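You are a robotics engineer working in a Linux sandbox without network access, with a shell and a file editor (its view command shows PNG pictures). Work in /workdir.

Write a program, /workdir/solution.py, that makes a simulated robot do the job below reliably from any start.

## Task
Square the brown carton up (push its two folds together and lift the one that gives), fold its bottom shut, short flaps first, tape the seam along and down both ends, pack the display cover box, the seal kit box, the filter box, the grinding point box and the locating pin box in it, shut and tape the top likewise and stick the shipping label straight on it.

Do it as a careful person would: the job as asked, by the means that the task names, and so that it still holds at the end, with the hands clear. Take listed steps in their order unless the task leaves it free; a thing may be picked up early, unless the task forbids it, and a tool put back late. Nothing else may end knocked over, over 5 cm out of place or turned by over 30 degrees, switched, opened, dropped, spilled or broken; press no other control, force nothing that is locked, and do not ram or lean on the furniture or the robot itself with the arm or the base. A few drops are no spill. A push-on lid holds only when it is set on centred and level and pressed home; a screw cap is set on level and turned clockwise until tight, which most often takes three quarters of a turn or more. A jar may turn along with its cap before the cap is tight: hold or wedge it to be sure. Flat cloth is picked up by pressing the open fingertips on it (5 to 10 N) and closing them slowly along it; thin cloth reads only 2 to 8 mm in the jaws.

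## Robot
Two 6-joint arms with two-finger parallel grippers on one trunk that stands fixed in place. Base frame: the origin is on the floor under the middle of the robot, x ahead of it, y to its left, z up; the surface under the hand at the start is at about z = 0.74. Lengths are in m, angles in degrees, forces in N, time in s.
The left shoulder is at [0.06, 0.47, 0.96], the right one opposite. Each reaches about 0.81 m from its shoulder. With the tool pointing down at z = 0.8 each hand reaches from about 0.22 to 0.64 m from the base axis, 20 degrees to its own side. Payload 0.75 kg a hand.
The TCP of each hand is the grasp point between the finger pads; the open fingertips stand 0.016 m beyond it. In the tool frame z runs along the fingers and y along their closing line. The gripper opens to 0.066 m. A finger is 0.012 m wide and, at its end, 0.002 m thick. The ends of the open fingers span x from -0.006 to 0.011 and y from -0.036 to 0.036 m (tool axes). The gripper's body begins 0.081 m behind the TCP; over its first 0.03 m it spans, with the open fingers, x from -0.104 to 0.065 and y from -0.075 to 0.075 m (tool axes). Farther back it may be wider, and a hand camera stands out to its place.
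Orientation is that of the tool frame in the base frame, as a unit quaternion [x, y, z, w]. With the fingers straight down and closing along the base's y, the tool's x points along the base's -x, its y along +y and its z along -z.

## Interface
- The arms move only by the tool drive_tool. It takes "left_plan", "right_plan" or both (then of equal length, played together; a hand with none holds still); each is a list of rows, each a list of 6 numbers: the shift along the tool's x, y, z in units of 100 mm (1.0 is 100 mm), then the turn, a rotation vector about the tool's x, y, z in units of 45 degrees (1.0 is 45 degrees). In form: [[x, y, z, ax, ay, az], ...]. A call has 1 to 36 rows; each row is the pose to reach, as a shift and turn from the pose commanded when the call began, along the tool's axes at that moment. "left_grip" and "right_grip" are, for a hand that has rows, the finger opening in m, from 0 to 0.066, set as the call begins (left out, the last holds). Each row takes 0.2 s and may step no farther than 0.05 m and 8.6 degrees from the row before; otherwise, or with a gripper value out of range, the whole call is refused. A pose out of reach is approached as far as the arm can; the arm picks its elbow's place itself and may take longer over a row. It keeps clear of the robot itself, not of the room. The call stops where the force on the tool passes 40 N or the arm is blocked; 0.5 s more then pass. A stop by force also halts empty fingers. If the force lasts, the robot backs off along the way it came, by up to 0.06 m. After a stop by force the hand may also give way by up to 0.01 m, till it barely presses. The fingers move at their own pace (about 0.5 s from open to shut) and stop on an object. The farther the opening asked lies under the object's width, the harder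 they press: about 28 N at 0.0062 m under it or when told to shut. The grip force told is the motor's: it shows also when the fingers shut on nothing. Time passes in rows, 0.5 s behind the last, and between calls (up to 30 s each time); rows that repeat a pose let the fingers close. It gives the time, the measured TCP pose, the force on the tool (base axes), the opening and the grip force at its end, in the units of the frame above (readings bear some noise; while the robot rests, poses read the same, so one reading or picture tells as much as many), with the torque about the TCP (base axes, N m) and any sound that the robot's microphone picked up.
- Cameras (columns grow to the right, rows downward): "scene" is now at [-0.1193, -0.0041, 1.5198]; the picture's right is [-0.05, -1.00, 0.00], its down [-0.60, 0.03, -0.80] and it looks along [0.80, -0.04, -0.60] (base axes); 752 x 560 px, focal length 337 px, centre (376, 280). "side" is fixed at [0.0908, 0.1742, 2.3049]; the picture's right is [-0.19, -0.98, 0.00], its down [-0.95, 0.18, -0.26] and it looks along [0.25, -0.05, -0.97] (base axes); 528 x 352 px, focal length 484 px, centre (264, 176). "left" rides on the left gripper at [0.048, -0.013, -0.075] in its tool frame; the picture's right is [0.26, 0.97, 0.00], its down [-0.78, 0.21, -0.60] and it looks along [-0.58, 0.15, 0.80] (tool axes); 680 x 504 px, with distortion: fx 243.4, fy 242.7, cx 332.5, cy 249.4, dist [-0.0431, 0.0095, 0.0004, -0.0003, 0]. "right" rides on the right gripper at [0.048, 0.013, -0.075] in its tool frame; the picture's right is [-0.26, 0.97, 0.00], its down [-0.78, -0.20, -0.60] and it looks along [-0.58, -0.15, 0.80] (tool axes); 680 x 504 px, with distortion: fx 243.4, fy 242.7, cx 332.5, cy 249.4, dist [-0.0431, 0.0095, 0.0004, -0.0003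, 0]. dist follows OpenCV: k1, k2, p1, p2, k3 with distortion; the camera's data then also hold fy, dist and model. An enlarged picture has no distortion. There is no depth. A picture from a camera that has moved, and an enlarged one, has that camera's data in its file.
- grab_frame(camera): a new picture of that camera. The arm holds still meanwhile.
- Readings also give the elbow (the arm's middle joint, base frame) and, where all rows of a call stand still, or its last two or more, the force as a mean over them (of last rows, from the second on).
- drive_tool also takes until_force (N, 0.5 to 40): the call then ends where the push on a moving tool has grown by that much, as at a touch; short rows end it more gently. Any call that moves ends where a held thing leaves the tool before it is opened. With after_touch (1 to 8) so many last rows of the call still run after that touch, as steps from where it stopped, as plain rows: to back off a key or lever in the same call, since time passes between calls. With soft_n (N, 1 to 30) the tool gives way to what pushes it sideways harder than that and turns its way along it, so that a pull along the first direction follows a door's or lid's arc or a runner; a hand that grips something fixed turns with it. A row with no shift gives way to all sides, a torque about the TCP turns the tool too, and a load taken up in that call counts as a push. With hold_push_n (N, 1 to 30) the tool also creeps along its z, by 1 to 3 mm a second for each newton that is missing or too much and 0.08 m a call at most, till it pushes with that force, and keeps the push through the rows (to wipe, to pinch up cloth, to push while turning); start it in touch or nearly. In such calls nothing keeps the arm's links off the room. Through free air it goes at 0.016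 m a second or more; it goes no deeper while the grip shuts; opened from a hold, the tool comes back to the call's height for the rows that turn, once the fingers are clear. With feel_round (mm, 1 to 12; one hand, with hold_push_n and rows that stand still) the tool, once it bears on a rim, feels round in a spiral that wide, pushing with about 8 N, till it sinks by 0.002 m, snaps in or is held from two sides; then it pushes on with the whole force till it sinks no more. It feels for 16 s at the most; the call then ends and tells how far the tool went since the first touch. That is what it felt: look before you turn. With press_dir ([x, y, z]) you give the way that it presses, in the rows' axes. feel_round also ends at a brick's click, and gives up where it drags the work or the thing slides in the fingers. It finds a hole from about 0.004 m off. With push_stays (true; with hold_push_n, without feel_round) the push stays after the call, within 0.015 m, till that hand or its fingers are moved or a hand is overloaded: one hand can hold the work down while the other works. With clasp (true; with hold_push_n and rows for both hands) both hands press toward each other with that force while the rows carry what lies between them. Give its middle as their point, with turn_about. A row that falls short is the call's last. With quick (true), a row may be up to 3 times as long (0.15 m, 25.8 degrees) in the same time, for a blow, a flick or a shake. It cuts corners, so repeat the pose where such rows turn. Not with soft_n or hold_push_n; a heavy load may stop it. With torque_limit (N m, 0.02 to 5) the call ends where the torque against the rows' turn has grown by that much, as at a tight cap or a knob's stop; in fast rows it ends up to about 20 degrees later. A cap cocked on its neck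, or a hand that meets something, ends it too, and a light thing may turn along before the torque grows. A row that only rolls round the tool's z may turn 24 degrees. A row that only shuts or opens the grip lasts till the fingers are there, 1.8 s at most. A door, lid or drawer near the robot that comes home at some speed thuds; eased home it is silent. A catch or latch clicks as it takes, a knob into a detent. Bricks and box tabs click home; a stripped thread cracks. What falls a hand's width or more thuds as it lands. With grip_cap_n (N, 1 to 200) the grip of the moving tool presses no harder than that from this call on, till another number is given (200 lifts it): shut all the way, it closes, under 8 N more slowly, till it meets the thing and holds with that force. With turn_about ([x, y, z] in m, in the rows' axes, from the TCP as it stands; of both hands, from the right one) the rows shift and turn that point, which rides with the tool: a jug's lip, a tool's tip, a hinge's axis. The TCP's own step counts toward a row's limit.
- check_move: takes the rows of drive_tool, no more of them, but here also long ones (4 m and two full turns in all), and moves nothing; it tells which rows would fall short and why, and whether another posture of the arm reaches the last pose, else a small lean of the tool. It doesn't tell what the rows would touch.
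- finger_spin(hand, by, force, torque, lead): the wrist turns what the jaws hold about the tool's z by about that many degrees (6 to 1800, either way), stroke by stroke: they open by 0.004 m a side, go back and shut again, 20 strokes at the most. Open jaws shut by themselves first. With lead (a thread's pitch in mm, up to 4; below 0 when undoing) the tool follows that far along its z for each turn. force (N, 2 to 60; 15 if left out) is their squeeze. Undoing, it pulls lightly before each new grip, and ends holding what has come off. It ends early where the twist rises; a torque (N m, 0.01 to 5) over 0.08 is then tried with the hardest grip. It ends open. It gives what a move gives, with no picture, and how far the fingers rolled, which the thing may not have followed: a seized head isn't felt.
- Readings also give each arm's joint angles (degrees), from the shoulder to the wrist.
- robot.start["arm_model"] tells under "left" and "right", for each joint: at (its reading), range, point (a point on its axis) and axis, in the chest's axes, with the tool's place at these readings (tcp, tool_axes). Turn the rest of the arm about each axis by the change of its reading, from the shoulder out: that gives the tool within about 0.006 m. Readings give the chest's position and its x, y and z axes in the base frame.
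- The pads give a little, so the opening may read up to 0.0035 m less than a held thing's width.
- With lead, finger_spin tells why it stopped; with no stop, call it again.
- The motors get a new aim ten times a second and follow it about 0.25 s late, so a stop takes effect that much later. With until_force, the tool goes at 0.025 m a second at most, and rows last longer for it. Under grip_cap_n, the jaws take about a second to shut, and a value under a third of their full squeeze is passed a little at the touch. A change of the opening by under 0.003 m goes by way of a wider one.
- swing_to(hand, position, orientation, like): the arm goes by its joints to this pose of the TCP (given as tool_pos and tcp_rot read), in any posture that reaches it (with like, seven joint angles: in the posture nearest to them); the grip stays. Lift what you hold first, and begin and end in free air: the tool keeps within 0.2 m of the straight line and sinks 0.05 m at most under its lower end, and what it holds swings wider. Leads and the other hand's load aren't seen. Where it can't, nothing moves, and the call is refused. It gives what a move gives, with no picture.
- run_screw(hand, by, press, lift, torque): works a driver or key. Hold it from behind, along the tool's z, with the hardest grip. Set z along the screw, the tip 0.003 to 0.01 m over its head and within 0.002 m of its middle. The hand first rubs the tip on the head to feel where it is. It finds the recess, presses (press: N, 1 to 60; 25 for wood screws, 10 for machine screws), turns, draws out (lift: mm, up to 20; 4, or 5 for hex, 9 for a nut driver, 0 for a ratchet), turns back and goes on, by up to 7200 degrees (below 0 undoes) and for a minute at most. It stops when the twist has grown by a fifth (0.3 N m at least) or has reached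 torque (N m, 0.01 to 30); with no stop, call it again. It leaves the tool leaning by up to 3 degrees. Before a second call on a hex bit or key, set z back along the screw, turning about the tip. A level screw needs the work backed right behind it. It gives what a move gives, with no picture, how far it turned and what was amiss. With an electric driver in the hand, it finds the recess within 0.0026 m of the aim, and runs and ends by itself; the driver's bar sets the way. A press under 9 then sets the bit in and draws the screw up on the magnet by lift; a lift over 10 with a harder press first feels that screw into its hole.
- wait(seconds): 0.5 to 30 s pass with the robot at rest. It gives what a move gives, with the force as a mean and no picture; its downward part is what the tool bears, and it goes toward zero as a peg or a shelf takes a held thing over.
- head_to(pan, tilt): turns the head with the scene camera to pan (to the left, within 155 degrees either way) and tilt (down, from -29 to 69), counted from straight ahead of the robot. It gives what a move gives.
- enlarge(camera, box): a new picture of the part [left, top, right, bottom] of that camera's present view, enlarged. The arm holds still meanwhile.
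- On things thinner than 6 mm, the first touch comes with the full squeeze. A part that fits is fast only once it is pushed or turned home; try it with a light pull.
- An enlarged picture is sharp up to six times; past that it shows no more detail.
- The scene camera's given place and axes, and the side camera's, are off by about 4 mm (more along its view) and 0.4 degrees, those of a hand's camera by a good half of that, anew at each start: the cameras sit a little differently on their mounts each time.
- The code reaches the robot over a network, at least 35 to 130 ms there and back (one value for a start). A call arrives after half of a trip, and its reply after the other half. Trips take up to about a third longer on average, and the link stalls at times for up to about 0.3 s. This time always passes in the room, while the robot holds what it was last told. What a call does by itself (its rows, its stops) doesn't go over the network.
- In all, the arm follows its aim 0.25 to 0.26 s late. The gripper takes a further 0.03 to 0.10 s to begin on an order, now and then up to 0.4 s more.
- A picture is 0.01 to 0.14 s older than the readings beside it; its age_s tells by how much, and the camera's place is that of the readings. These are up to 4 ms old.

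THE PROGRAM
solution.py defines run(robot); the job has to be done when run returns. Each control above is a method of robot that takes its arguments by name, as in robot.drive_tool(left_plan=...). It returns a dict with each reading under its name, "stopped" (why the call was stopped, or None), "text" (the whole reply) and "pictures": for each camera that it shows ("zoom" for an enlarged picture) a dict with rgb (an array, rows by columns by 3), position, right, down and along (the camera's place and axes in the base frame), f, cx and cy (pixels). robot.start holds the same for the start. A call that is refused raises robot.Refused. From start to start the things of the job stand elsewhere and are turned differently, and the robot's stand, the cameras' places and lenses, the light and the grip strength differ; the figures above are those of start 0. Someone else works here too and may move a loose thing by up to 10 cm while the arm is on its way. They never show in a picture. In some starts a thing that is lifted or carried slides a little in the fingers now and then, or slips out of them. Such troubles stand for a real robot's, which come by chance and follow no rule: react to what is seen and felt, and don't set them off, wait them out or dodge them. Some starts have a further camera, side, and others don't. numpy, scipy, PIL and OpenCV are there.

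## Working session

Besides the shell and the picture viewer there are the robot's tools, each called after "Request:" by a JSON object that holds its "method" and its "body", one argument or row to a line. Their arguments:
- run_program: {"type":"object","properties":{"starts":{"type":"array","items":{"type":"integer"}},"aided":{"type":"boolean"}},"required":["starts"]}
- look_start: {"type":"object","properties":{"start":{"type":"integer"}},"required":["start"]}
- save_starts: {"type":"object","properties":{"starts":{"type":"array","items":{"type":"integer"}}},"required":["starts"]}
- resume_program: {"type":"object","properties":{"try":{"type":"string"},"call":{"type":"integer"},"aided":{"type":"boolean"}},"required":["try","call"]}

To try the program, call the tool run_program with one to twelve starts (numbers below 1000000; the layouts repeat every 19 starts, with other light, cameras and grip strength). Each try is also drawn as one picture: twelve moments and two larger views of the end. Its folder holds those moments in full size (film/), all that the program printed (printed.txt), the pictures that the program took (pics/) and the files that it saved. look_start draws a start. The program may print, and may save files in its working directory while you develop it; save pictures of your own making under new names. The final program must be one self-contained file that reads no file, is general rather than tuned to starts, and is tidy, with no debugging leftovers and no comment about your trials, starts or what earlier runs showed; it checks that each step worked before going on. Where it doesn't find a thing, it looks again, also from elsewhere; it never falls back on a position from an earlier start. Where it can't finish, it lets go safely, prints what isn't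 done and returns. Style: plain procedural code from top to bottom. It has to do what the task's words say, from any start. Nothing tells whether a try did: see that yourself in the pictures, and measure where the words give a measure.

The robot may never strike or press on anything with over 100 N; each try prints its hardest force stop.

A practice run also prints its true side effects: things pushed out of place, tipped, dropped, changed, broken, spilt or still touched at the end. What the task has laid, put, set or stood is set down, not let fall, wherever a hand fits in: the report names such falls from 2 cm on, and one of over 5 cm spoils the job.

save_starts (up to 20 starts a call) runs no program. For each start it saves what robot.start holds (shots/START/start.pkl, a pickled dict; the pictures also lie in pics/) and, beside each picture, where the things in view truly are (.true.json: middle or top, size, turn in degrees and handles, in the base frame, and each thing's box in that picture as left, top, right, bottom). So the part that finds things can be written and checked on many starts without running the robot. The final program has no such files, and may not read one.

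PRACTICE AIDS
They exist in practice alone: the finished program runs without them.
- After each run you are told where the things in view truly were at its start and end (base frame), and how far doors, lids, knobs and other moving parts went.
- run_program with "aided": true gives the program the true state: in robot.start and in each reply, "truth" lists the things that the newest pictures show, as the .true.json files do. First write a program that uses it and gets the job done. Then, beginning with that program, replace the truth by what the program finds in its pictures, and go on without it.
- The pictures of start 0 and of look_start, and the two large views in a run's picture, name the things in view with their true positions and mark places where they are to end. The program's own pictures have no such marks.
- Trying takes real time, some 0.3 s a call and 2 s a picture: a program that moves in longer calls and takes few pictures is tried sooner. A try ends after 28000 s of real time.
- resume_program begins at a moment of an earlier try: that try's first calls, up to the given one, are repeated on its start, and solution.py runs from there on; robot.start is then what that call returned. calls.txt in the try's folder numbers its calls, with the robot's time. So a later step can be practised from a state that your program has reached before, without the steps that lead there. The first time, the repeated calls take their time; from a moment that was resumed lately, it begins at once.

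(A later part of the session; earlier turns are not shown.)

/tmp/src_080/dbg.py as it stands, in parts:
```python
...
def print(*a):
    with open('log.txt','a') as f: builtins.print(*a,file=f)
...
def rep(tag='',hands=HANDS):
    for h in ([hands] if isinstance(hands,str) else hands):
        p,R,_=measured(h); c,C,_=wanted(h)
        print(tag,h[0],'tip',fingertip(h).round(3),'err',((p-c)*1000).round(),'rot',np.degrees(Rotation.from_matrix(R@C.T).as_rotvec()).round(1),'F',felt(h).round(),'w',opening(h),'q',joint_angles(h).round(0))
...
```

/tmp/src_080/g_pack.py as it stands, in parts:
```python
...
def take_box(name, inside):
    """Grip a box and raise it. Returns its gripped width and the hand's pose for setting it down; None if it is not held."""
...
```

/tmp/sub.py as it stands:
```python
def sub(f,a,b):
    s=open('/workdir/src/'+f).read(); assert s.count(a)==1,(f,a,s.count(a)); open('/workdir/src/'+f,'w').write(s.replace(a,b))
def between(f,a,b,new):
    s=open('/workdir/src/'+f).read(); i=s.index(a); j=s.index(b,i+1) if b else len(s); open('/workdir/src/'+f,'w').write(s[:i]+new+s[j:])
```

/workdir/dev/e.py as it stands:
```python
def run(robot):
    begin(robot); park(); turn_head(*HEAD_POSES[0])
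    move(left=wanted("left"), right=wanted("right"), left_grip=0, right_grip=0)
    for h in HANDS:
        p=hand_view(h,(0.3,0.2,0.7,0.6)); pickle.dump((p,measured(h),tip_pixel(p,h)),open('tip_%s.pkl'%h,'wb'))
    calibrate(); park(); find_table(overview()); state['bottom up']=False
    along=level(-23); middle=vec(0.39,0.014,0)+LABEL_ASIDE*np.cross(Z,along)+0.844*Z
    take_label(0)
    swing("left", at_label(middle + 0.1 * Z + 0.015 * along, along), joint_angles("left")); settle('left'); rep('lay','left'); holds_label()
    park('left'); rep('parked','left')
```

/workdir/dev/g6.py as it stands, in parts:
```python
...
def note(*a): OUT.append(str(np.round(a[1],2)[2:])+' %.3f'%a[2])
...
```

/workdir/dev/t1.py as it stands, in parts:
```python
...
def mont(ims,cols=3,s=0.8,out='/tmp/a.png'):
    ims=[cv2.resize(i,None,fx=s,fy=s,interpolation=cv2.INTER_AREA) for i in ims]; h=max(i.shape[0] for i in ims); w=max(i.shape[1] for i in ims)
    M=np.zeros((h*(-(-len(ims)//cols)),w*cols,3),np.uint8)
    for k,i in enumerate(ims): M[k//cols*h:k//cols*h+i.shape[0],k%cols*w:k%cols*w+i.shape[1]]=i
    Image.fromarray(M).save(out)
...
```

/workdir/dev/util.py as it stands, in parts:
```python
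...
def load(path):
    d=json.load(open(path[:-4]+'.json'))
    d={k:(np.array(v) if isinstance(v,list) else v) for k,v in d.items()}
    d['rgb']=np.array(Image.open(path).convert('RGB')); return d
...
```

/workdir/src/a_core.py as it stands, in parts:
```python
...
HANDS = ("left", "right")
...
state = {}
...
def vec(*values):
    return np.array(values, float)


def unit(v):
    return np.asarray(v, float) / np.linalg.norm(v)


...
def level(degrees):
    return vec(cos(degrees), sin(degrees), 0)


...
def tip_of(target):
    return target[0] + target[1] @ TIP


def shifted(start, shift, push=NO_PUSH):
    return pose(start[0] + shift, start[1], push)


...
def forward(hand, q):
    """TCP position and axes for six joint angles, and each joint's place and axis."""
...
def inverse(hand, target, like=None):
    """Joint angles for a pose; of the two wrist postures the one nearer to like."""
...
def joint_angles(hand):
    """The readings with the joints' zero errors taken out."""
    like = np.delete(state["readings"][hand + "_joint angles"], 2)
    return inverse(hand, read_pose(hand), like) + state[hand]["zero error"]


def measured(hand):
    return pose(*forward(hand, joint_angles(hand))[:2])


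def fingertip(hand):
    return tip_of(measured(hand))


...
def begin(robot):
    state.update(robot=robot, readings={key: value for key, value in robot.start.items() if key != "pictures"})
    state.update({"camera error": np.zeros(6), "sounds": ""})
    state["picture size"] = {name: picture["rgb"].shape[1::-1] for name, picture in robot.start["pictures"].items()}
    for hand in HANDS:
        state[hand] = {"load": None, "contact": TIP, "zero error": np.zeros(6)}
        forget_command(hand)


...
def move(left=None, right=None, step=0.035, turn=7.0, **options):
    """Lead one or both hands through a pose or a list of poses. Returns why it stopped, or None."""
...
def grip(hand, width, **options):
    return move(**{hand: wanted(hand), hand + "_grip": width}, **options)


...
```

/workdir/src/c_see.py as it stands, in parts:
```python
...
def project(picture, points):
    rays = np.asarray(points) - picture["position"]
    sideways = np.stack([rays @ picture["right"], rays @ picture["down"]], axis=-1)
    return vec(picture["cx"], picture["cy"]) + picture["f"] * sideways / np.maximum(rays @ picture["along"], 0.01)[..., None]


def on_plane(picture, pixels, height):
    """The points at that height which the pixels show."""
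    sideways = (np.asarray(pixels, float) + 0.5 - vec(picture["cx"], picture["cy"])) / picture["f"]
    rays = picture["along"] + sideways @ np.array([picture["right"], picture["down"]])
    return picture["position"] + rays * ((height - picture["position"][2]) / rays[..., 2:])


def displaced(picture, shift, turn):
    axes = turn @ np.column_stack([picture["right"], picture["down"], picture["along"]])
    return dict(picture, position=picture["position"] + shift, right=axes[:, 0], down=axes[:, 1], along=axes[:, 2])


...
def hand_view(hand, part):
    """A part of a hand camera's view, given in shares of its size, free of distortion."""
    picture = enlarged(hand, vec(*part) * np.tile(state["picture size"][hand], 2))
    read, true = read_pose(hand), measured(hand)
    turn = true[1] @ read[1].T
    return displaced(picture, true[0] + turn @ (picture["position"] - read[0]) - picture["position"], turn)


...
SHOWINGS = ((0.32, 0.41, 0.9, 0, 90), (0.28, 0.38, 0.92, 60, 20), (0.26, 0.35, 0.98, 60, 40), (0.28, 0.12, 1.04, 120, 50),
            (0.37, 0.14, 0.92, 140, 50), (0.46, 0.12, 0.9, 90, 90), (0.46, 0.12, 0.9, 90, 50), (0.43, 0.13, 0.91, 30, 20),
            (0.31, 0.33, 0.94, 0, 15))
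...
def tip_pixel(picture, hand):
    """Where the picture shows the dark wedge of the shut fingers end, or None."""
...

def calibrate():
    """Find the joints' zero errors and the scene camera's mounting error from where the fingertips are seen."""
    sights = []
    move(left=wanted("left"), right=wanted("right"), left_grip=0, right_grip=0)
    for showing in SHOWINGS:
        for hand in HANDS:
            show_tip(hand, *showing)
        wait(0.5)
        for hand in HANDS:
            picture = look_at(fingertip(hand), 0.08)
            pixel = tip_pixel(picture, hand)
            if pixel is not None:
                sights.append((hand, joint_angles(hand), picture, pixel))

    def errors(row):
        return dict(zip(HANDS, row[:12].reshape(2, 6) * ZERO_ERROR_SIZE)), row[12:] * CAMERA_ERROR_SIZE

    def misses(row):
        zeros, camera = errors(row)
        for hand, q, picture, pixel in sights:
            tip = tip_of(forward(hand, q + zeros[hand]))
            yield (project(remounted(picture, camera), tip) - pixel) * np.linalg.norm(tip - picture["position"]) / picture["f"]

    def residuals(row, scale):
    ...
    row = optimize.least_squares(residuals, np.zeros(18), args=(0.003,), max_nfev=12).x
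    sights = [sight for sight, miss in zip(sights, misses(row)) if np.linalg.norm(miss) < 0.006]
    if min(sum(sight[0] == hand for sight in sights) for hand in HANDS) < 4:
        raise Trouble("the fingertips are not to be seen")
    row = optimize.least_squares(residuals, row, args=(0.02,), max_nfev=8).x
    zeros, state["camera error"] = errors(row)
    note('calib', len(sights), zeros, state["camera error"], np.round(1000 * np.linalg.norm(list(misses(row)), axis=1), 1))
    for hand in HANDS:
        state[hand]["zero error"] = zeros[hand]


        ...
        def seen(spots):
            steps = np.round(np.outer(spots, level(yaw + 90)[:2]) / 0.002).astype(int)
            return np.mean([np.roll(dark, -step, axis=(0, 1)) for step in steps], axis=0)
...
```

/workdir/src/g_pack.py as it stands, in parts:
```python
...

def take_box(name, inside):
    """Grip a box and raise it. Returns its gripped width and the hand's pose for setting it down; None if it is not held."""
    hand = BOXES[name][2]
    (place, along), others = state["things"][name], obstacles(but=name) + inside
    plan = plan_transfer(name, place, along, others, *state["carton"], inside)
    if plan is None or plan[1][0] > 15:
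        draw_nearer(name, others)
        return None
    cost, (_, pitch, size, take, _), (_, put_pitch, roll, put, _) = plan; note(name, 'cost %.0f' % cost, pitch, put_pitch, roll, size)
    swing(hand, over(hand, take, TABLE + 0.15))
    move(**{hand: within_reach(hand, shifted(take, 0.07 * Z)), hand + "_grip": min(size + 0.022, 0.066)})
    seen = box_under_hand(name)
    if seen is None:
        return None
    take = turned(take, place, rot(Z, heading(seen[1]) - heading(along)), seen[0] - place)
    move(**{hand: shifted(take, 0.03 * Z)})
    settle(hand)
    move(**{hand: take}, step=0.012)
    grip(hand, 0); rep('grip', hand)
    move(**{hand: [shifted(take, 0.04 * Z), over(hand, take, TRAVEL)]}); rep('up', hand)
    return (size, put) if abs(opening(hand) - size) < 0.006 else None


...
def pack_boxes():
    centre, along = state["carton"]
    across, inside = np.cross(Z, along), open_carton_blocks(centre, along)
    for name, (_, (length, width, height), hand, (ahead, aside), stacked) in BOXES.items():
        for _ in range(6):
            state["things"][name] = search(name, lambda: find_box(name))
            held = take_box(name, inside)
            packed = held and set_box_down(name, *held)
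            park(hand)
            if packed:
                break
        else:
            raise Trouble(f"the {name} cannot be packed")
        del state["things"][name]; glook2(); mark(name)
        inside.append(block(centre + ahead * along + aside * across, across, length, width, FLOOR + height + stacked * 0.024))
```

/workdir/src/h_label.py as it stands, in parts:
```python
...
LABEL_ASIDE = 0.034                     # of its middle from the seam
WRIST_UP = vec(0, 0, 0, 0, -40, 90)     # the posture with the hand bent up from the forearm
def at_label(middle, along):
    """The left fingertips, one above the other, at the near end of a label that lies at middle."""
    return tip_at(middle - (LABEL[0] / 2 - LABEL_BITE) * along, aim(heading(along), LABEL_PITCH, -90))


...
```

Request:
{"method": "run_program", "body": {
  "starts": [19,24,27],
  "aided": true
}}

```text
start 19: the program crashed; ended at 76 s after 72 calls; force stops 0; side effects: pk label is still touched; picture: runs/081_start19/film.png
truly, at the start (base frame, m): brown carton middle [0.477, 0.098, 0.742], turned -82.0 degrees; display cover box middle [0.477, 0.328, 0.752], turned 59.0 degrees; brown carton inside top [0.433, 0.092, 0.818], turned -82.0 degrees; seal kit box middle [0.451, 0.477, 0.752], turned -38.0 degrees; filter box middle [0.571, 0.459, 0.758], turned 168.0 degrees; grinding point box middle [0.515, 0.562, 0.751], turned -122.0 degrees; locating pin box middle [0.475, -0.473, 0.754], turned -141.0 degrees; shipping label middle [0.674, 0.413, 0.815], turned -101.0 degrees; brown carton back bottom flap middle [0.41, -0.063, 0.751], turned to 0.0 degrees (shut 90.0, open 0.0); brown carton front bottom flap middle [0.389, 0.086, 0.742], turned to 0.0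 degrees (shut 90.0, open 0.0); brown carton left bottom flap middle [0.388, 0.121, 0.748], turned to 0.0 degrees (shut 90.0, open 0.0); brown carton back wall middle [0.498, -0.051, 0.751], turned to 178.0 degrees (shut 90.0, open 0.0); brown carton left wall middle [0.472, 0.133, 0.748], turned to 2.0 degrees (shut 90.0, open 0.0); brown carton left top flap middle [0.557, 0.144, 0.748], turned to 0.0 degrees (shut 90.0, open 0.0); brown carton back top flap middle [0.586, -0.038, 0.751], turned to 0.0 degrees (shut 90.0, open 0.0); brown carton front top flap middle [0.565, 0.11, 0.742], turned to 0.0 degrees (shut 90.0, open 0.0)
truly, at the end (base frame, m): display cover box middle [0.477, 0.328, 0.752], turned 59.0 degrees; brown carton inside top [0.433, 0.092, 0.818], turned -82.0 degrees; seal kit box middle [0.451, 0.477, 0.752], turned -38.0 degrees; filter box middle [0.571, 0.459, 0.758], turned 168.0 degrees; grinding point box middle [0.515, 0.562, 0.751], turned -122.0 degrees; locating pin box middle [0.475, -0.473, 0.754], turned -141.0 degrees; shipping label middle [0.472, 0.068, 0.986], turned -136.0 degrees; brown carton left wall middle [0.472, 0.133, 0.748], turned to 2.0 degrees (shut 90.0, open 0.0); brown carton left bottom flap middle [0.388, 0.121, 0.748], turned to 0.0 degrees (shut 90.0, open 0.0); brown carton front bottom flap middle [0.389, 0.086, 0.742], turned to 0.0 degrees (shut 90.0, open 0.0); brown carton left top flap middle [0.557, 0.144, 0.748], turned to 0.0 degrees (shut 90.0, open 0.0); brown carton front top flap middle [0.565, 0.11, 0.742], turned to 0.0 degrees (shut 90.0, open 0.0); brown carton back wall middle [0.498, -0.051, 0.751], turned to 178.0 degrees (shut 90.0, open 0.0); brown carton back bottom flap middle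 [0.41, -0.063, 0.751], turned to 0.0 degrees (shut 90.0, open 0.0); brown carton back top flap middle [0.586, -0.038, 0.751], turned to 0.0 degrees (shut 90.0, open 0.0); brown carton right wall middle [0.503, -0.086, 0.744], turned to 2.0 degrees (shut 90.0, open 0.0)
truly, parts that move: brown carton back bottom flap turns from 90 (shut) to 0 (open) degrees: 0 at the start, 0 to 0 on the way, 0 at the end; brown carton front bottom flap turns from 90 (shut) to 0 (open) degrees: 0 at the start, 0 to 0 on the way, 0 at the end; brown carton left bottom flap turns from 90 (shut) to 0 (open) degrees: 0 at the start, 0 to 0 on the way, 0 at the end; brown carton back wall turns from 90 (shut) to 0 (open) degrees: 178 at the start, 178 to 178 on the way, 178 at the end; brown carton left wall turns from 90 (shut) to 0 (open) degrees: 2 at the start, 2 to 2 on the way, 2 at the end; brown carton left top flap turns from 90 (shut) to 0 (open) degrees: 0 at the start, 0 to 0 on the way, 0 at the end; brown carton back top flap turns from 90 (shut) to 0 (open) degrees: 0 at the start, 0 to 0 on the way, 0 at the end; brown carton front top flap turns from 90 (shut) to 0 (open) degrees: 0 at the start, 0 to 0 on the way, 0 at the end
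^^^^^^^^^^^^^^^^^^^^^^^^^
  File "solution.py", line 1829, in call
    _dump(); r=_call(name,**kw); DEV['n']+=1
               ~~~~~^^^^^^^^^^^
  File "solution.py", line 200, in call
    reply = getattr(state["robot"], name)(**arguments)
           ~~~~~~~~~~~~^^
Refused: it found no way there; nothing moved

During handling of the above exception, another exception occurred:

Traceback (most recent call last):
  File "solution.py", line 314, in swing
    stopped = call("swing_to", hand=hand, position=arm["command"][0].tolist(), like=np.insert(q, 2, 0).tolist(),
              ~~~~^^^^^^^^^^^^^^^^^^^^^^^^^^^^^^^^^^^^^^^^^^^^^^^^^^^^^^^^^^^^^^^^^^^^^^^^^^^^^^^^^^^^^^^^^^^^^^
  File "solution.py", line 1829, in call
    _dump(); r=_call(name,**kw); DEV['n']+=1
               ~~~~~^^^^^^^^^^^
  File "solution.py", line 200, in call
    reply = getattr(state["robot"], name)(**arguments)
Refused: it found no way there; nothing moved

During handling of the above exception, another exception occurred:

Traceback (most recent call last):
  File "solution.py", line 1958, in run
    park('left'); rep('parked','left')
    ~~~~^^^^^^^^
  File "solution.py", line 336, in park
    swing(hand, parking(hand))
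    ~~~~~^^^^^^^^^^^^^^^^^^^^^
  File "solution.py", line 322, in swing
    swing(hand, within_reach(hand, pose(np.maximum(position, (-1, -1, HIGH)), axes)), halfway, detours - 1)
    ~~~~~^^^^^^^^^^^^^^^^^^^^^^^^^^^^^^^^^^^^^^^^^^^^^^^^^^^^^^^^^^^^^^^^^^^^^^^^^^^^^^^^^^^^^^^^^^^^^^^^^^
  File "solution.py", line 323, in swing
    return swing(hand, target, like, detours - 1)
  File "solution.py", line 319, in swing
    raise Trouble(f"the {hand} arm finds no way")
<run_path>.Trouble: the left arm finds no way

start 24: the program crashed; ended at 75 s after 68 calls; force stops 0; side effects: pk label is still touched; picture: runs/081_start24/film.png
truly, at the start (base frame, m): brown carton middle [0.395, 0.077, 0.742], turned -82.0 degrees; display cover box middle [0.472, 0.318, 0.752], turned -164.0 degrees; brown carton inside top [0.351, 0.07, 0.818], turned -82.0 degrees; seal kit box middle [0.378, 0.443, 0.752], turned 110.0 degrees; filter box middle [0.346, 0.322, 0.758], turned 103.0 degrees; grinding point box middle [0.402, 0.533, 0.751], turned 24.0 degrees; locating pin box middle [0.34, -0.448, 0.754], turned -9.0 degrees; shipping label middle [0.682, 0.29, 0.815], turned -117.0 degrees; brown carton back bottom flap middle [0.328, -0.085, 0.751], turned to 0.0 degrees (shut 90.0, open 0.0); brown carton front bottom flap middle [0.307, 0.064, 0.742], turned to 0.0 degrees (shut 90.0, open 0.0); brown carton left bottom flap middle [0.306, 0.099, 0.748], turned to 0.0 degrees (shut 90.0, open 0.0); brown carton back wall middle [0.416, -0.072, 0.751], turned to 178.0 degrees (shut 90.0, open 0.0); brown carton left wall middle [0.39, 0.111, 0.748], turned to 2.0 degrees (shut 90.0, open 0.0); brown carton left top flap middle [0.474, 0.124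, 0.748], turned to 0.0 degrees (shut 90.0, open 0.0); brown carton back top flap middle [0.504, -0.059, 0.751], turned to 0.0 degrees (shut 90.0, open 0.0); brown carton front top flap middle [0.483, 0.089, 0.742], turned to 0.0 degrees (shut 90.0, open 0.0)
truly, at the end (base frame, m): display cover box middle [0.472, 0.318, 0.752], turned -164.0 degrees; brown carton inside top [0.351, 0.07, 0.818], turned -82.0 degrees; seal kit box middle [0.378, 0.443, 0.752], turned 110.0 degrees; filter box middle [0.346, 0.322, 0.758], turned 103.0 degrees; grinding point box middle [0.402, 0.533, 0.751], turned 24.0 degrees; locating pin box middle [0.34, -0.448, 0.754], turned -9.0 degrees; shipping label middle [0.63, 0.318, 0.926], turned -116.0 degrees; label feeder middle [0.705, 0.278, 0.777], turned -117.0 degrees; brown carton left top flap middle [0.474, 0.124, 0.748], turned to 0.0 degrees (shut 90.0, open 0.0); brown carton front top flap middle [0.483, 0.089, 0.742], turned to 0.0 degrees (shut 90.0, open 0.0); brown carton left wall middle [0.39, 0.111, 0.748], turned to 2.0 degrees (shut 90.0, open 0.0); red tape gun middle [0.53, -0.292, 0.769], turned -7.0 degrees; brown carton left bottom flap middle [0.306, 0.099, 0.748], turned to 0.0 degrees (shut 90.0, open 0.0)
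truly, parts that move: brown carton back bottom flap turns from 90 (shut) to 0 (open) degrees: 0 at the start, 0 to 0 on the way, 0 at the end; brown carton front bottom flap turns from 90 (shut) to 0 (open) degrees: 0 at the start, 0 to 0 on the way, 0 at the end; brown carton left bottom flap turns from 90 (shut) to 0 (open) degrees: 0 at the start, 0 to 0 on the way, 0 at the end; brown carton back wall turns from 90 (shut) to 0 (open) degrees: 178 at the start, 178 to 178 on the way, 178 at the end; brown carton left wall turns from 90 (shut) to 0 (open) degrees: 2 at the start, 2 to 2 on the way, 2 at the end; brown carton left top flap turns from 90 (shut) to 0 (open) degrees: 0 at the start, 0 to 0 on the way, 0 at the end; brown carton back top flap turns from 90 (shut) to 0 (open) degrees: 0 at the start, 0 to 0 on the way, 0 at the end; brown carton front top flap turns from 90 (shut) to 0 (open) degrees: 0 at the start, 0 to 0 on the way, 0 at the end
           ~~~~~~~~~~~~^^
Refused: it found no way there; nothing moved

During handling of the above exception, another exception occurred:

Traceback (most recent call last):
  File "solution.py", line 314, in swing
    stopped = call("swing_to", hand=hand, position=arm["command"][0].tolist(), like=np.insert(q, 2, 0).tolist(),
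              ~~~~^^^^^^^^^^^^^^^^^^^^^^^^^^^^^^^^^^^^^^^^^^^^^^^^^^^^^^^^^^^^^^^^^^^^^^^^^^^^^^^^^^^^^^^^^^^^^^
  File "solution.py", line 1829, in call
    _dump(); r=_call(name,**kw); DEV['n']+=1
               ~~~~~^^^^^^^^^^^
  File "solution.py", line 200, in call
    reply = getattr(state["robot"], name)(**arguments)
Refused: it found no way there; nothing moved

During handling of the above exception, another exception occurred:

Traceback (most recent call last):
  File "solution.py", line 1957, in run
    swing("left", at_label(middle + 0.1 * Z + 0.015 * along, along), joint_angles("left")); settle('left'); rep('lay','left'); holds_label()
    ~~~~~^^^^^^^^^^^^^^^^^^^^^^^^^^^^^^^^^^^^^^^^^^^^^^^^^^^^^^^^^^^^^^^^^^^^^^^^^^^^^^^^^
  File "solution.py", line 322, in swing
    swing(hand, within_reach(hand, pose(np.maximum(position, (-1, -1, HIGH)), axes)), halfway, detours - 1)
    ~~~~~^^^^^^^^^^^^^^^^^^^^^^^^^^^^^^^^^^^^^^^^^^^^^^^^^^^^^^^^^^^^^^^^^^^^^^^^^^^^^^^^^^^^^^^^^^^^^^^^^^
  File "solution.py", line 322, in swing
    swing(hand, within_reach(hand, pose(np.maximum(position, (-1, -1, HIGH)), axes)), halfway, detours - 1)
    ~~~~~^^^^^^^^^^^^^^^^^^^^^^^^^^^^^^^^^^^^^^^^^^^^^^^^^^^^^^^^^^^^^^^^^^^^^^^^^^^^^^^^^^^^^^^^^^^^^^^^^^
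  File "solution.py", line 319, in swing
    raise Trouble(f"the {hand} arm finds no way")
<run_path>.Trouble: the left arm finds no way

start 27: the program crashed; ended at 76 s after 71 calls; force stops 0; side effects: pk label is still touched; picture: runs/081_start27/film.png
truly, at the start (base frame, m): brown carton middle [0.326, 0.074, 0.742], turned -93.0 degrees; display cover box middle [0.287, 0.354, 0.752], turned 143.0 degrees; brown carton inside top [0.281, 0.077, 0.818], turned -93.0 degrees; seal kit box middle [0.412, 0.31, 0.752], turned 110.0 degrees; filter box middle [0.281, 0.502, 0.758], turned 167.0 degrees; grinding point box middle [0.397, 0.41, 0.751], turned 158.0 degrees; locating pin box middle [0.263, -0.501, 0.754], turned 116.0 degrees; shipping label middle [0.521, 0.345, 0.815], turned -65.0 degrees; brown carton front bottom flap middle [0.237, 0.08, 0.742], turned to 0.0 degrees (shut 90.0, open 0.0); brown carton left wall middle [0.328, 0.109, 0.748], turned to 2.0 degrees (shut 90.0, open 0.0); brown carton back wall middle [0.317, -0.075, 0.751], turned to 178.0 degrees (shut 90.0, open 0.0); brown carton left bottom flap middle [0.243, 0.115, 0.748], turned to 0.0 degrees (shut 90.0, open 0.0); brown carton back bottom flap middle [0.228, -0.07, 0.751], turned to 0.0 degrees (shut 90.0, open 0.0); brown carton front top flap middle [0.414, 0.069, 0.742], turned to 0.0 degrees (shut 90.0, open 0.0); brown carton left top flap middle [0.413, 0.104, 0.748], turned to 0.0 degrees (shut 90.0, open 0.0); brown carton back top flap middle [0.405, -0.081, 0.751], turned to 0.0 degrees (shut 90.0, open 0.0)
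truly, at the end (base frame, m): display cover box middle [0.287, 0.354, 0.752], turned 143.0 degrees; brown carton inside top [0.281, 0.077, 0.818], turned -93.0 degrees; seal kit box middle [0.412, 0.31, 0.752], turned 110.0 degrees; filter box middle [0.281, 0.502, 0.758], turned 167.0 degrees; grinding point box middle [0.397, 0.41, 0.751], turned 158.0 degrees; locating pin box middle [0.263, -0.501, 0.754], turned 116.0 degrees; shipping label middle [0.492, 0.066, 0.988], turned -134.0 degrees; brown carton left top flap middle [0.413, 0.104, 0.748], turned to 0.0 degrees (shut 90.0, open 0.0); brown carton front top flap middle [0.414, 0.069, 0.742], turned to 0.0 degrees (shut 90.0, open 0.0); brown carton left wall middle [0.328, 0.109, 0.748], turned to 2.0 degrees (shut 90.0, open 0.0); brown carton back top flap middle [0.405, -0.081, 0.751], turned to 0.0 degrees (shut 90.0, open 0.0); brown carton left bottom flap middle [0.243, 0.115, 0.748], turned to 0.0 degrees (shut 90.0, open 0.0); leaflet middle [0.743, 0.058, 0.873], turned -90.0 degrees; brown carton back wall middle [0.317, -0.075, 0.751], turned to 178.0 degrees (shut 90.0, open 0.0); brown carton front bottom flap middle [0.237, 0.08, 0.742], turned to 0.0 degrees (shut 90.0, open 0.0); brown carton right top flap middle [0.399, -0.115, 0.744], turned to -0.0 degrees (shut 90.0, open 0.0)
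truly, parts that move: brown carton front bottom flap turns from 90 (shut) to 0 (open) degrees: 0 at the start, 0 to 0 on the way, 0 at the end; brown carton left wall turns from 90 (shut) to 0 (open) degrees: 2 at the start, 2 to 2 on the way, 2 at the end; brown carton back wall turns from 90 (shut) to 0 (open) degrees: 178 at the start, 178 to 178 on the way, 178 at the end; brown carton left bottom flap turns from 90 (shut) to 0 (open) degrees: 0 at the start, 0 to 0 on the way, 0 at the end; brown carton back bottom flap turns from 90 (shut) to 0 (open) degrees: 0 at the start, 0 to 0 on the way, 0 at the end; brown carton front top flap turns from 90 (shut) to 0 (open) degrees: 0 at the start, 0 to 0 on the way, 0 at the end; brown carton left top flap turns from 90 (shut) to 0 (open) degrees: 0 at the start, 0 to 0 on the way, 0 at the end; brown carton back top flap turns from 90 (shut) to 0 (open) degrees: 0 at the start, 0 to 0 on the way, 0 at the end
^^^^^^^^^^^^^^^^^^^^^^^^^
  File "solution.py", line 1829, in call
    _dump(); r=_call(name,**kw); DEV['n']+=1
               ~~~~~^^^^^^^^^^^
  File "solution.py", line 200, in call
    reply = getattr(state["robot"], name)(**arguments)
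           ~~~~~~~~~~~~^^
Refused: it found no way there; nothing moved

During handling of the above exception, another exception occurred:

Traceback (most recent call last):
  File "solution.py", line 314, in swing
    stopped = call("swing_to", hand=hand, position=arm["command"][0].tolist(), like=np.insert(q, 2, 0).tolist(),
              ~~~~^^^^^^^^^^^^^^^^^^^^^^^^^^^^^^^^^^^^^^^^^^^^^^^^^^^^^^^^^^^^^^^^^^^^^^^^^^^^^^^^^^^^^^^^^^^^^^
  File "solution.py", line 1829, in call
    _dump(); r=_call(name,**kw); DEV['n']+=1
               ~~~~~^^^^^^^^^^^
  File "solution.py", line 200, in call
    reply = getattr(state["robot"], name)(**arguments)
Refused: it found no way there; nothing moved

During handling of the above exception, another exception occurred:

Traceback (most recent call last):
  File "solution.py", line 1958, in run
    park('left'); rep('parked','left')
    ~~~~^^^^^^^^
  File "solution.py", line 336, in park
    swing(hand, parking(hand))
    ~~~~~^^^^^^^^^^^^^^^^^^^^^
  File "solution.py", line 322, in swing
    swing(hand, within_reach(hand, pose(np.maximum(position, (-1, -1, HIGH)), axes)), halfway, detours - 1)
    ~~~~~^^^^^^^^^^^^^^^^^^^^^^^^^^^^^^^^^^^^^^^^^^^^^^^^^^^^^^^^^^^^^^^^^^^^^^^^^^^^^^^^^^^^^^^^^^^^^^^^^^
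  File "solution.py", line 323, in swing
    return swing(hand, target, like, detours - 1)
  File "solution.py", line 319, in swing
    raise Trouble(f"the {hand} arm finds no way")
<run_path>.Trouble: the left arm finds no way
```

```bash
cd /workdir; for s in 19 24 27; do grep -v "^block\|^calib\|^ *-\?[0-9]" runs/081_start$s/log.txt | cut -c1-200; done; cat > /tmp/t.py <<'EOF'
exec(open('/workdir/dev/t1.py').read())
ims=[]
for s in (19,24,27):
    for h in HANDS:
        p,m,px=pickle.load(open(f'/workdir/runs/081_start{s}/tip_{h}.pkl','rb')); im=p['rgb'].copy(); u=project(p,tip_of(m)); cv2.circle(im,tuple(np.int32(u)),3,(255,0,0),-1)
        if px is not None: cv2.circle(im,tuple(np.int32(px)),3,(0,255,0),-1)
        ims.append(im)
mont(ims,3,0.6)
EOF
python3 /tmp/t.py
```

```text
shut l tip [0.639 0.426 0.824] err [ 4. -0.  6.] rot [-0.7 -1.1  0.3] F [-10.   2.   8.] w 0.0 q [  0.  37. 111. -16. -37. 100.]
    L {'centre': [0.676, 0.412, 0.823], 'yaw': -103.0, 'tilt': 2, 'foot_top_z': [0.815, 0.831]}
lay l tip [0.374 0.061 0.938] err [-2.  4. -5.] rot [0.3 0.4 0.4] F [ 1. -2.  1.] w 0.0 q [ 68.  15. 118.  78. -41.  38.]
white 0.18724829027355622
REFUSED it found no way there; nothing moved [-17.  -8. 107.  -0.  81. -17.] [0.36 0.56 1.02]
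REFUSED it found no way there; nothing moved [ 26.   2. 109.  32.  24.  18.] [0.4871 0.2186 1.02  ]
REFUSED it found no way there; nothing moved [ 26.   2. 109.  32.  24.  18.] [0.4871 0.2186 1.02  ]
shut l tip [0.652 0.309 0.824] err [ 2. -2.  6.] rot [-0.4 -1.  -0.5] F [-12.   2.   8.] w 0.0 q [  9.  41. 102. -33. -33. 111.]
    L {'centre': [0.684, 0.289, 0.822], 'yaw': -117.0, 'tilt': 0, 'foot_top_z': [0.815, 0.83]}
REFUSED it found no way there; nothing moved [  68.   15.  117. -102.   41. -142.] [0.3642 0.0673 0.9505]
REFUSED it found no way there; nothing moved [ 37.   5. 105. -21.  25. -63.] [0.4871 0.186  1.02  ]
REFUSED it found no way there; nothing moved [ 22.   9. 107.  -4.   5.   1.] [0.5704 0.269  1.02  ]
shut l tip [0.473 0.324 0.821] err [ 2. -3.  3.] rot [-0.  -0.6  0.1] F [-9.  2. 10.] w 0.001 q [ 44.  32. 125.  81. -61.  66.]
    L {'centre': [0.522, 0.346, 0.821], 'yaw': -65.0, 'tilt': 0, 'foot_top_z': [0.815, 0.827]}
lay l tip [0.374 0.056 0.944] err [-1. -1. -0.] rot [ 0.1  0.1 -0. ] F [-2.  4.  2.] w 0.0 q [ 68.  15. 117.  78. -41.  37.]
white 0.2637727963525836
REFUSED it found no way there; nothing moved [-17.  -8. 107.  -0.  81. -17.] [0.36 0.56 1.02]
REFUSED it found no way there; nothing moved [ 26.   2. 109.  33.  23.  17.] [0.4883 0.2169 1.02  ]
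REFUSED it found no way there; nothing moved [ 26.   2. 109.  33.  23.  17.] [0.4883 0.2169 1.02  ]
```

View /tmp/a.png

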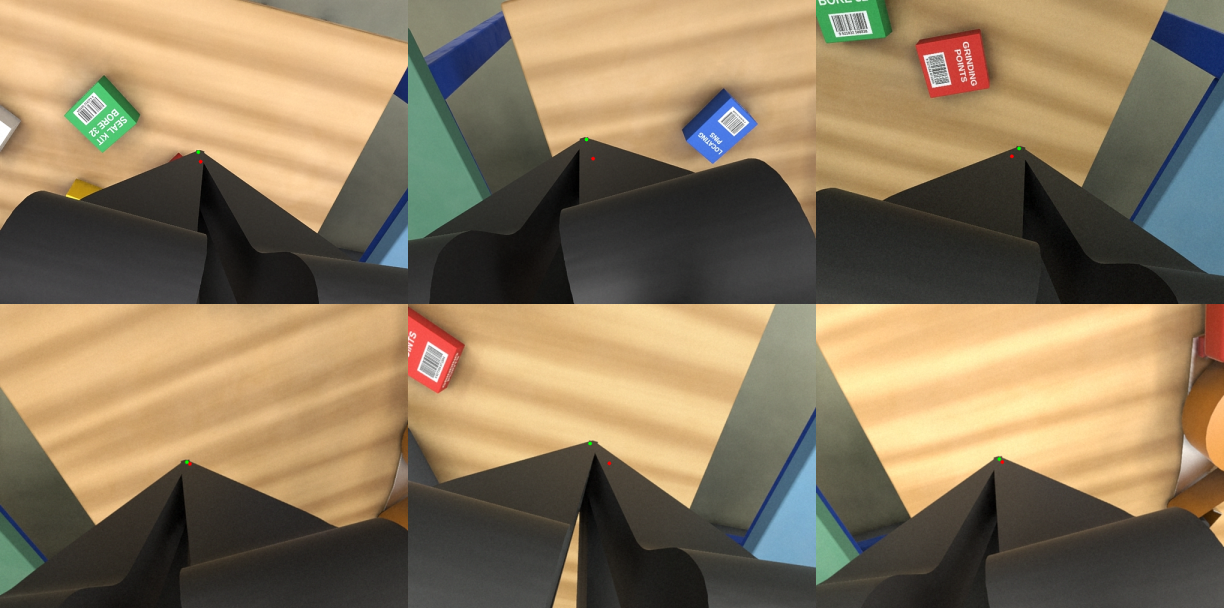

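```bash
cd /workdir; cat > /tmp/t.py <<'EOF'
exec(open('/workdir/dev/t1.py').read())
def path(a,b,h='left'):
    a,b=vec(*a),vec(*b); P=np.array([forward(h,a+k*(b-a))[0] for k in np.linspace(0,1,41)]); d=unit(P[-1]-P[0]); r=P-P[0]
    print(a,b,'z',P[0,2].round(3),P[-1,2].round(3),'sink',(min(P[0,2],P[-1,2])-P[:,2].min()).round(3),'dev',np.linalg.norm(r-np.outer(r@d,d),axis=1).max().round(3))
pk=(-17,-8,107,0,81,-17)
path((68,15,118,78,-41,38),pk)
al=level(-23); mid=vec(0.39,0.014,0)+LABEL_ASIDE*np.cross(Z,al)+0.844*Z
for up in (0.08,0.1,0.15,0.2): path(inverse('left',at_label(mid+up*Z-0.03*al,al),WRIST_UP),pk)
for pl,yaw in (((0.676,0.412),-12),((0.684,0.289),-27),((0.522,0.346),25),((0.667,0.42),10)):
    a=level(yaw); hold=at_label(vec(*pl,0.818),a); print()
    q0=inverse('left',shifted(hold,0.06*(Z-a)),WRIST_UP); path(pk,q0)
    q1=inverse('left',shifted(hold,0.13*Z-0.05*a),q0); path(q1,pk)
    path(q1,inverse('left',at_label(mid+0.1*Z+0.015*al,al),WRIST_UP))
EOF
python3 /tmp/t.py; grep -h "LABEL" runs/0[67]*/log.txt -l; grep -h -A12 "^white" runs/079_start21/log.txt | cut -c1-170
```

```text
[ 68.  15. 118.  78. -41.  38.] [-17.  -8. 107.   0.  81. -17.] z 0.947 1.019 sink 0.0 dev 0.13
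[ 73.1881  13.8687 124.7965  76.339  -46.2339  45.3714] [-17.  -8. 107.   0.  81. -17.] z 0.931 1.019 sink 0.0 dev 0.139
[ 73.1881  10.8997 123.9579  79.9594 -45.4513  40.1763] [-17.  -8. 107.   0.  81. -17.] z 0.951 1.019 sink 0.0 dev 0.139
[ 73.1881   4.4406 120.7197  89.6483 -44.5678  26.5048] [-17.  -8. 107.   0.  81. -17.] z 1.001 1.019 sink 0.0 dev 0.142
[ 73.1881  -0.5041 115.9249  99.4081 -45.3414  12.7467] [-17.  -8. 107.   0.  81. -17.] z 1.051 1.019 sink 0.003 dev 0.148

[-17.  -8. 107.   0.  81. -17.] [ -1.726   20.7207 127.0621 -22.0946 -35.1903 102.6801] z 1.019 0.885 sink 0.0 dev 0.075
[ -1.3159  10.8616 122.9483 -33.1704 -22.6167 115.6071] [-17.  -8. 107.   0.  81. -17.] z 0.955 1.019 sink 0.0 dev 0.08
[ -1.3159  10.8616 122.9483 -33.1704 -22.6167 115.6071] [ 67.6518  15.2828 117.0355  77.9727 -41.0294  37.6625] z 0.955 0.951 sink 0.0 dev 0.084

[-17.  -8. 107.   0.  81. -17.] [  6.2981  24.995  118.464  -36.0052 -33.3229 112.5279] z 1.019 0.885 sink 0.0 dev 0.107
[  6.8474  16.2748 114.4105 -51.4663 -23.7252 130.4897] [-17.  -8. 107.   0.  81. -17.] z 0.955 1.019 sink 0.0 dev 0.114
[  6.8474  16.2748 114.4105 -51.4663 -23.7252 130.4897] [ 67.6518  15.2828 117.0355  77.9727 -41.0294  37.6625] z 0.955 0.951 sink 0.0 dev 0.083

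[-17.  -8. 107.   0.  81. -17.] [ 53.0124  19.3596 129.8001  92.9211 -63.481   55.9143] z 1.019 0.885 sink 0.0 dev 0.128
[ 51.2135   7.9622 127.3087  98.4356 -63.7575  40.3573] [-17.  -8. 107.   0.  81. -17.] z 0.955 1.019 sink 0.0 dev 0.121
[ 51.2135   7.9622 127.3087  98.4356 -63.7575  40.3573] [ 67.6518  15.2828 117.0355  77.9727 -41.0294  37.6625] z 0.955 0.951 sink 0.0 dev 0.021

[-17.  -8. 107.   0.  81. -17.] [ 17.5344  20.9402 126.6206  42.2156 -38.9408  66.7632] z 1.019 0.885 sink 0.0 dev 0.022
[ 16.738   11.0292 122.6915  56.7063 -29.4539  48.6035] [-17.  -8. 107.   0.  81. -17.] z 0.955 1.019 sink 0.0 dev 0.016
[ 16.738   11.0292 122.6915  56.7063 -29.4539  48.6035] [ 67.6518  15.2828 117.0355  77.9727 -41.0294  37.6625] z 0.955 0.951 sink 0.0 dev 0.042
runs/078_start1/log.txt
runs/079_start21/log.txt
white 0.1961151215805471
held l tip [0.364 0.061 0.855] err [ 1. -1. -0.] rot [-0.5 -0.2  0.1] F [2. 1. 2.] w 0.0 q [ 69.  28. 121.  64. -48.  60.]
held r tip [0.431 0.035 0.848] err [-1.  2.  4.] rot [ 0.5 -0.2 -0.1] F [ 1. -1. 14.] w 0.0302 q [ 53.  50.  50.   4.  62. -16.]
    L -1 34 {'centre': [0.403, 0.045, 0.853], 'yaw': -115.0, 'tilt': 2, 'foot_top_z': [0.844, 0.862]}
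laid l tip [0.355 0.56  1.004] err [ 0. -0. -0.] rot [ 0.2  0.  -0.1] F [ 0. -1. -3.] w 0.0082 q [-17.  -8. 107.  -0.  81. -17.]
laid r tip [0.436 0.033 0.847] err [ 5. -0.  3.] rot [ 0.8 -0.3 -0.9] F [ 1. -0. 12.] w 0.03 q [ 52.  50.  50.   4.  62. -16.]
    L -2 34 {'centre': [0.402, 0.045, 0.846], 'yaw': -115.0, 'tilt': 0, 'foot_top_z': [0.844, 0.847]}
pressed l tip [0.355 0.56  1.003] err [ 0. -0. -1.] rot [-0.   0.4  0. ] F [1. 0. 2.] w 0.0082 q [-17.  -8. 107.  -0.  81. -17.]
pressed r tip [ 0.355 -0.56   1.004] err [-0. -0.  0.] rot [-0.1 -0.   0.3] F [ 5. -1.  1.] w 0.036 q [-17.  -8. 107.  -0.  81. -17.]
    L -1 34 {'centre': [0.403, 0.045, 0.845], 'yaw': -115.0, 'tilt': 0, 'foot_top_z': [0.844, 0.845]}
block white [  0.4063   0.0434 -24.9206] 0.65
LABEL [ 0.0024 -0.0011 -0.844 ] -2.0860275839426947
MARK labelling 488 t 698.1
```

```bash
cd /workdir; python3 - <<'EOF'
exec(open('/tmp/sub.py').read())
sub('h_label.py','''along), joint_angles("left"))''','''along), WRIST_UP)''')
sub('a_core.py','''"zero error": np.zeros(6)}''','''"zero error": np.zeros(6), "camera aside": 0.0}''')
sub('c_see.py','''    return displaced(picture, true[0] + turn @ (picture["position"] - read[0]) - picture["position"], turn)''',
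'''    position = true[0] + turn @ (picture["position"] - read[0]) + state[hand]["camera aside"] * true[1][:, 1]
    return displaced(picture, position - picture["position"], turn)''')
sub('c_see.py','''def calibrate():
    """Find the joints' zero errors and the scene camera's mounting error from where the fingertips are seen."""
    sights = []
''','''def camera_aside(hand):
    """How far off to the side a hand's camera is mounted, by its own view of the shut fingers as they point down."""
    picture, tip = hand_view(hand, (0.3, 0.2, 0.7, 0.6)), fingertip(hand)
    pixel = tip_pixel(picture, hand)
    return 0.0 if pixel is None else (tip - on_plane(picture, pixel - 0.5, tip[2])) @ measured(hand)[1][:, 1]


def calibrate():
    """Find the joints' zero errors and the cameras' mounting errors from where the fingertips are seen."""
    sights = []
''')
sub('c_see.py','''    for showing in SHOWINGS:
''','''    asides = {hand: [camera_aside(hand)] for hand in HANDS}
    for showing in SHOWINGS:
''')
sub('c_see.py','''                sights.append((hand, joint_angles(hand), picture, pixel))
''','''                sights.append((hand, joint_angles(hand), picture, pixel))
            if showing[-1] == 90:
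                asides[hand].append(camera_aside(hand))
''')
sub('c_see.py','''        state[hand]["zero error"] = zeros[hand]
''','''        state[hand].update({"zero error": zeros[hand], "camera aside": np.median(asides[hand])}); note('asides', np.array(asides[hand]))
''')
sub('g_pack.py','def take_box(name, inside):','def take_box(name, inside, nudge):')
sub('g_pack.py','''seen[0] - place)
''','''seen[0] - place + nudge * np.cross(Z, along))
''')
sub('g_pack.py','''    move(**{hand: take}, step=0.012)
    grip(hand, 0); rep('grip', hand)
''','''    move(**{hand: take}, step=0.008)
    if measured(hand)[0][2] > take[0][2] + 0.007:
        move(**{hand: shifted(measured(hand), 0.08 * Z)}); note('LANDED ON BOX')
        return None
    grip(hand, 0); rep('grip', hand)
''')
sub('g_pack.py','''        for _ in range(6):
''','''        for nudge in (0, 0, 0.003, -0.003, 0, 0.005, -0.005):
''')
sub('g_pack.py','take_box(name, inside)\n','take_box(name, inside, nudge)\n')
EOF
: > dev/e.py; ./mk.sh
```

```text
0
```

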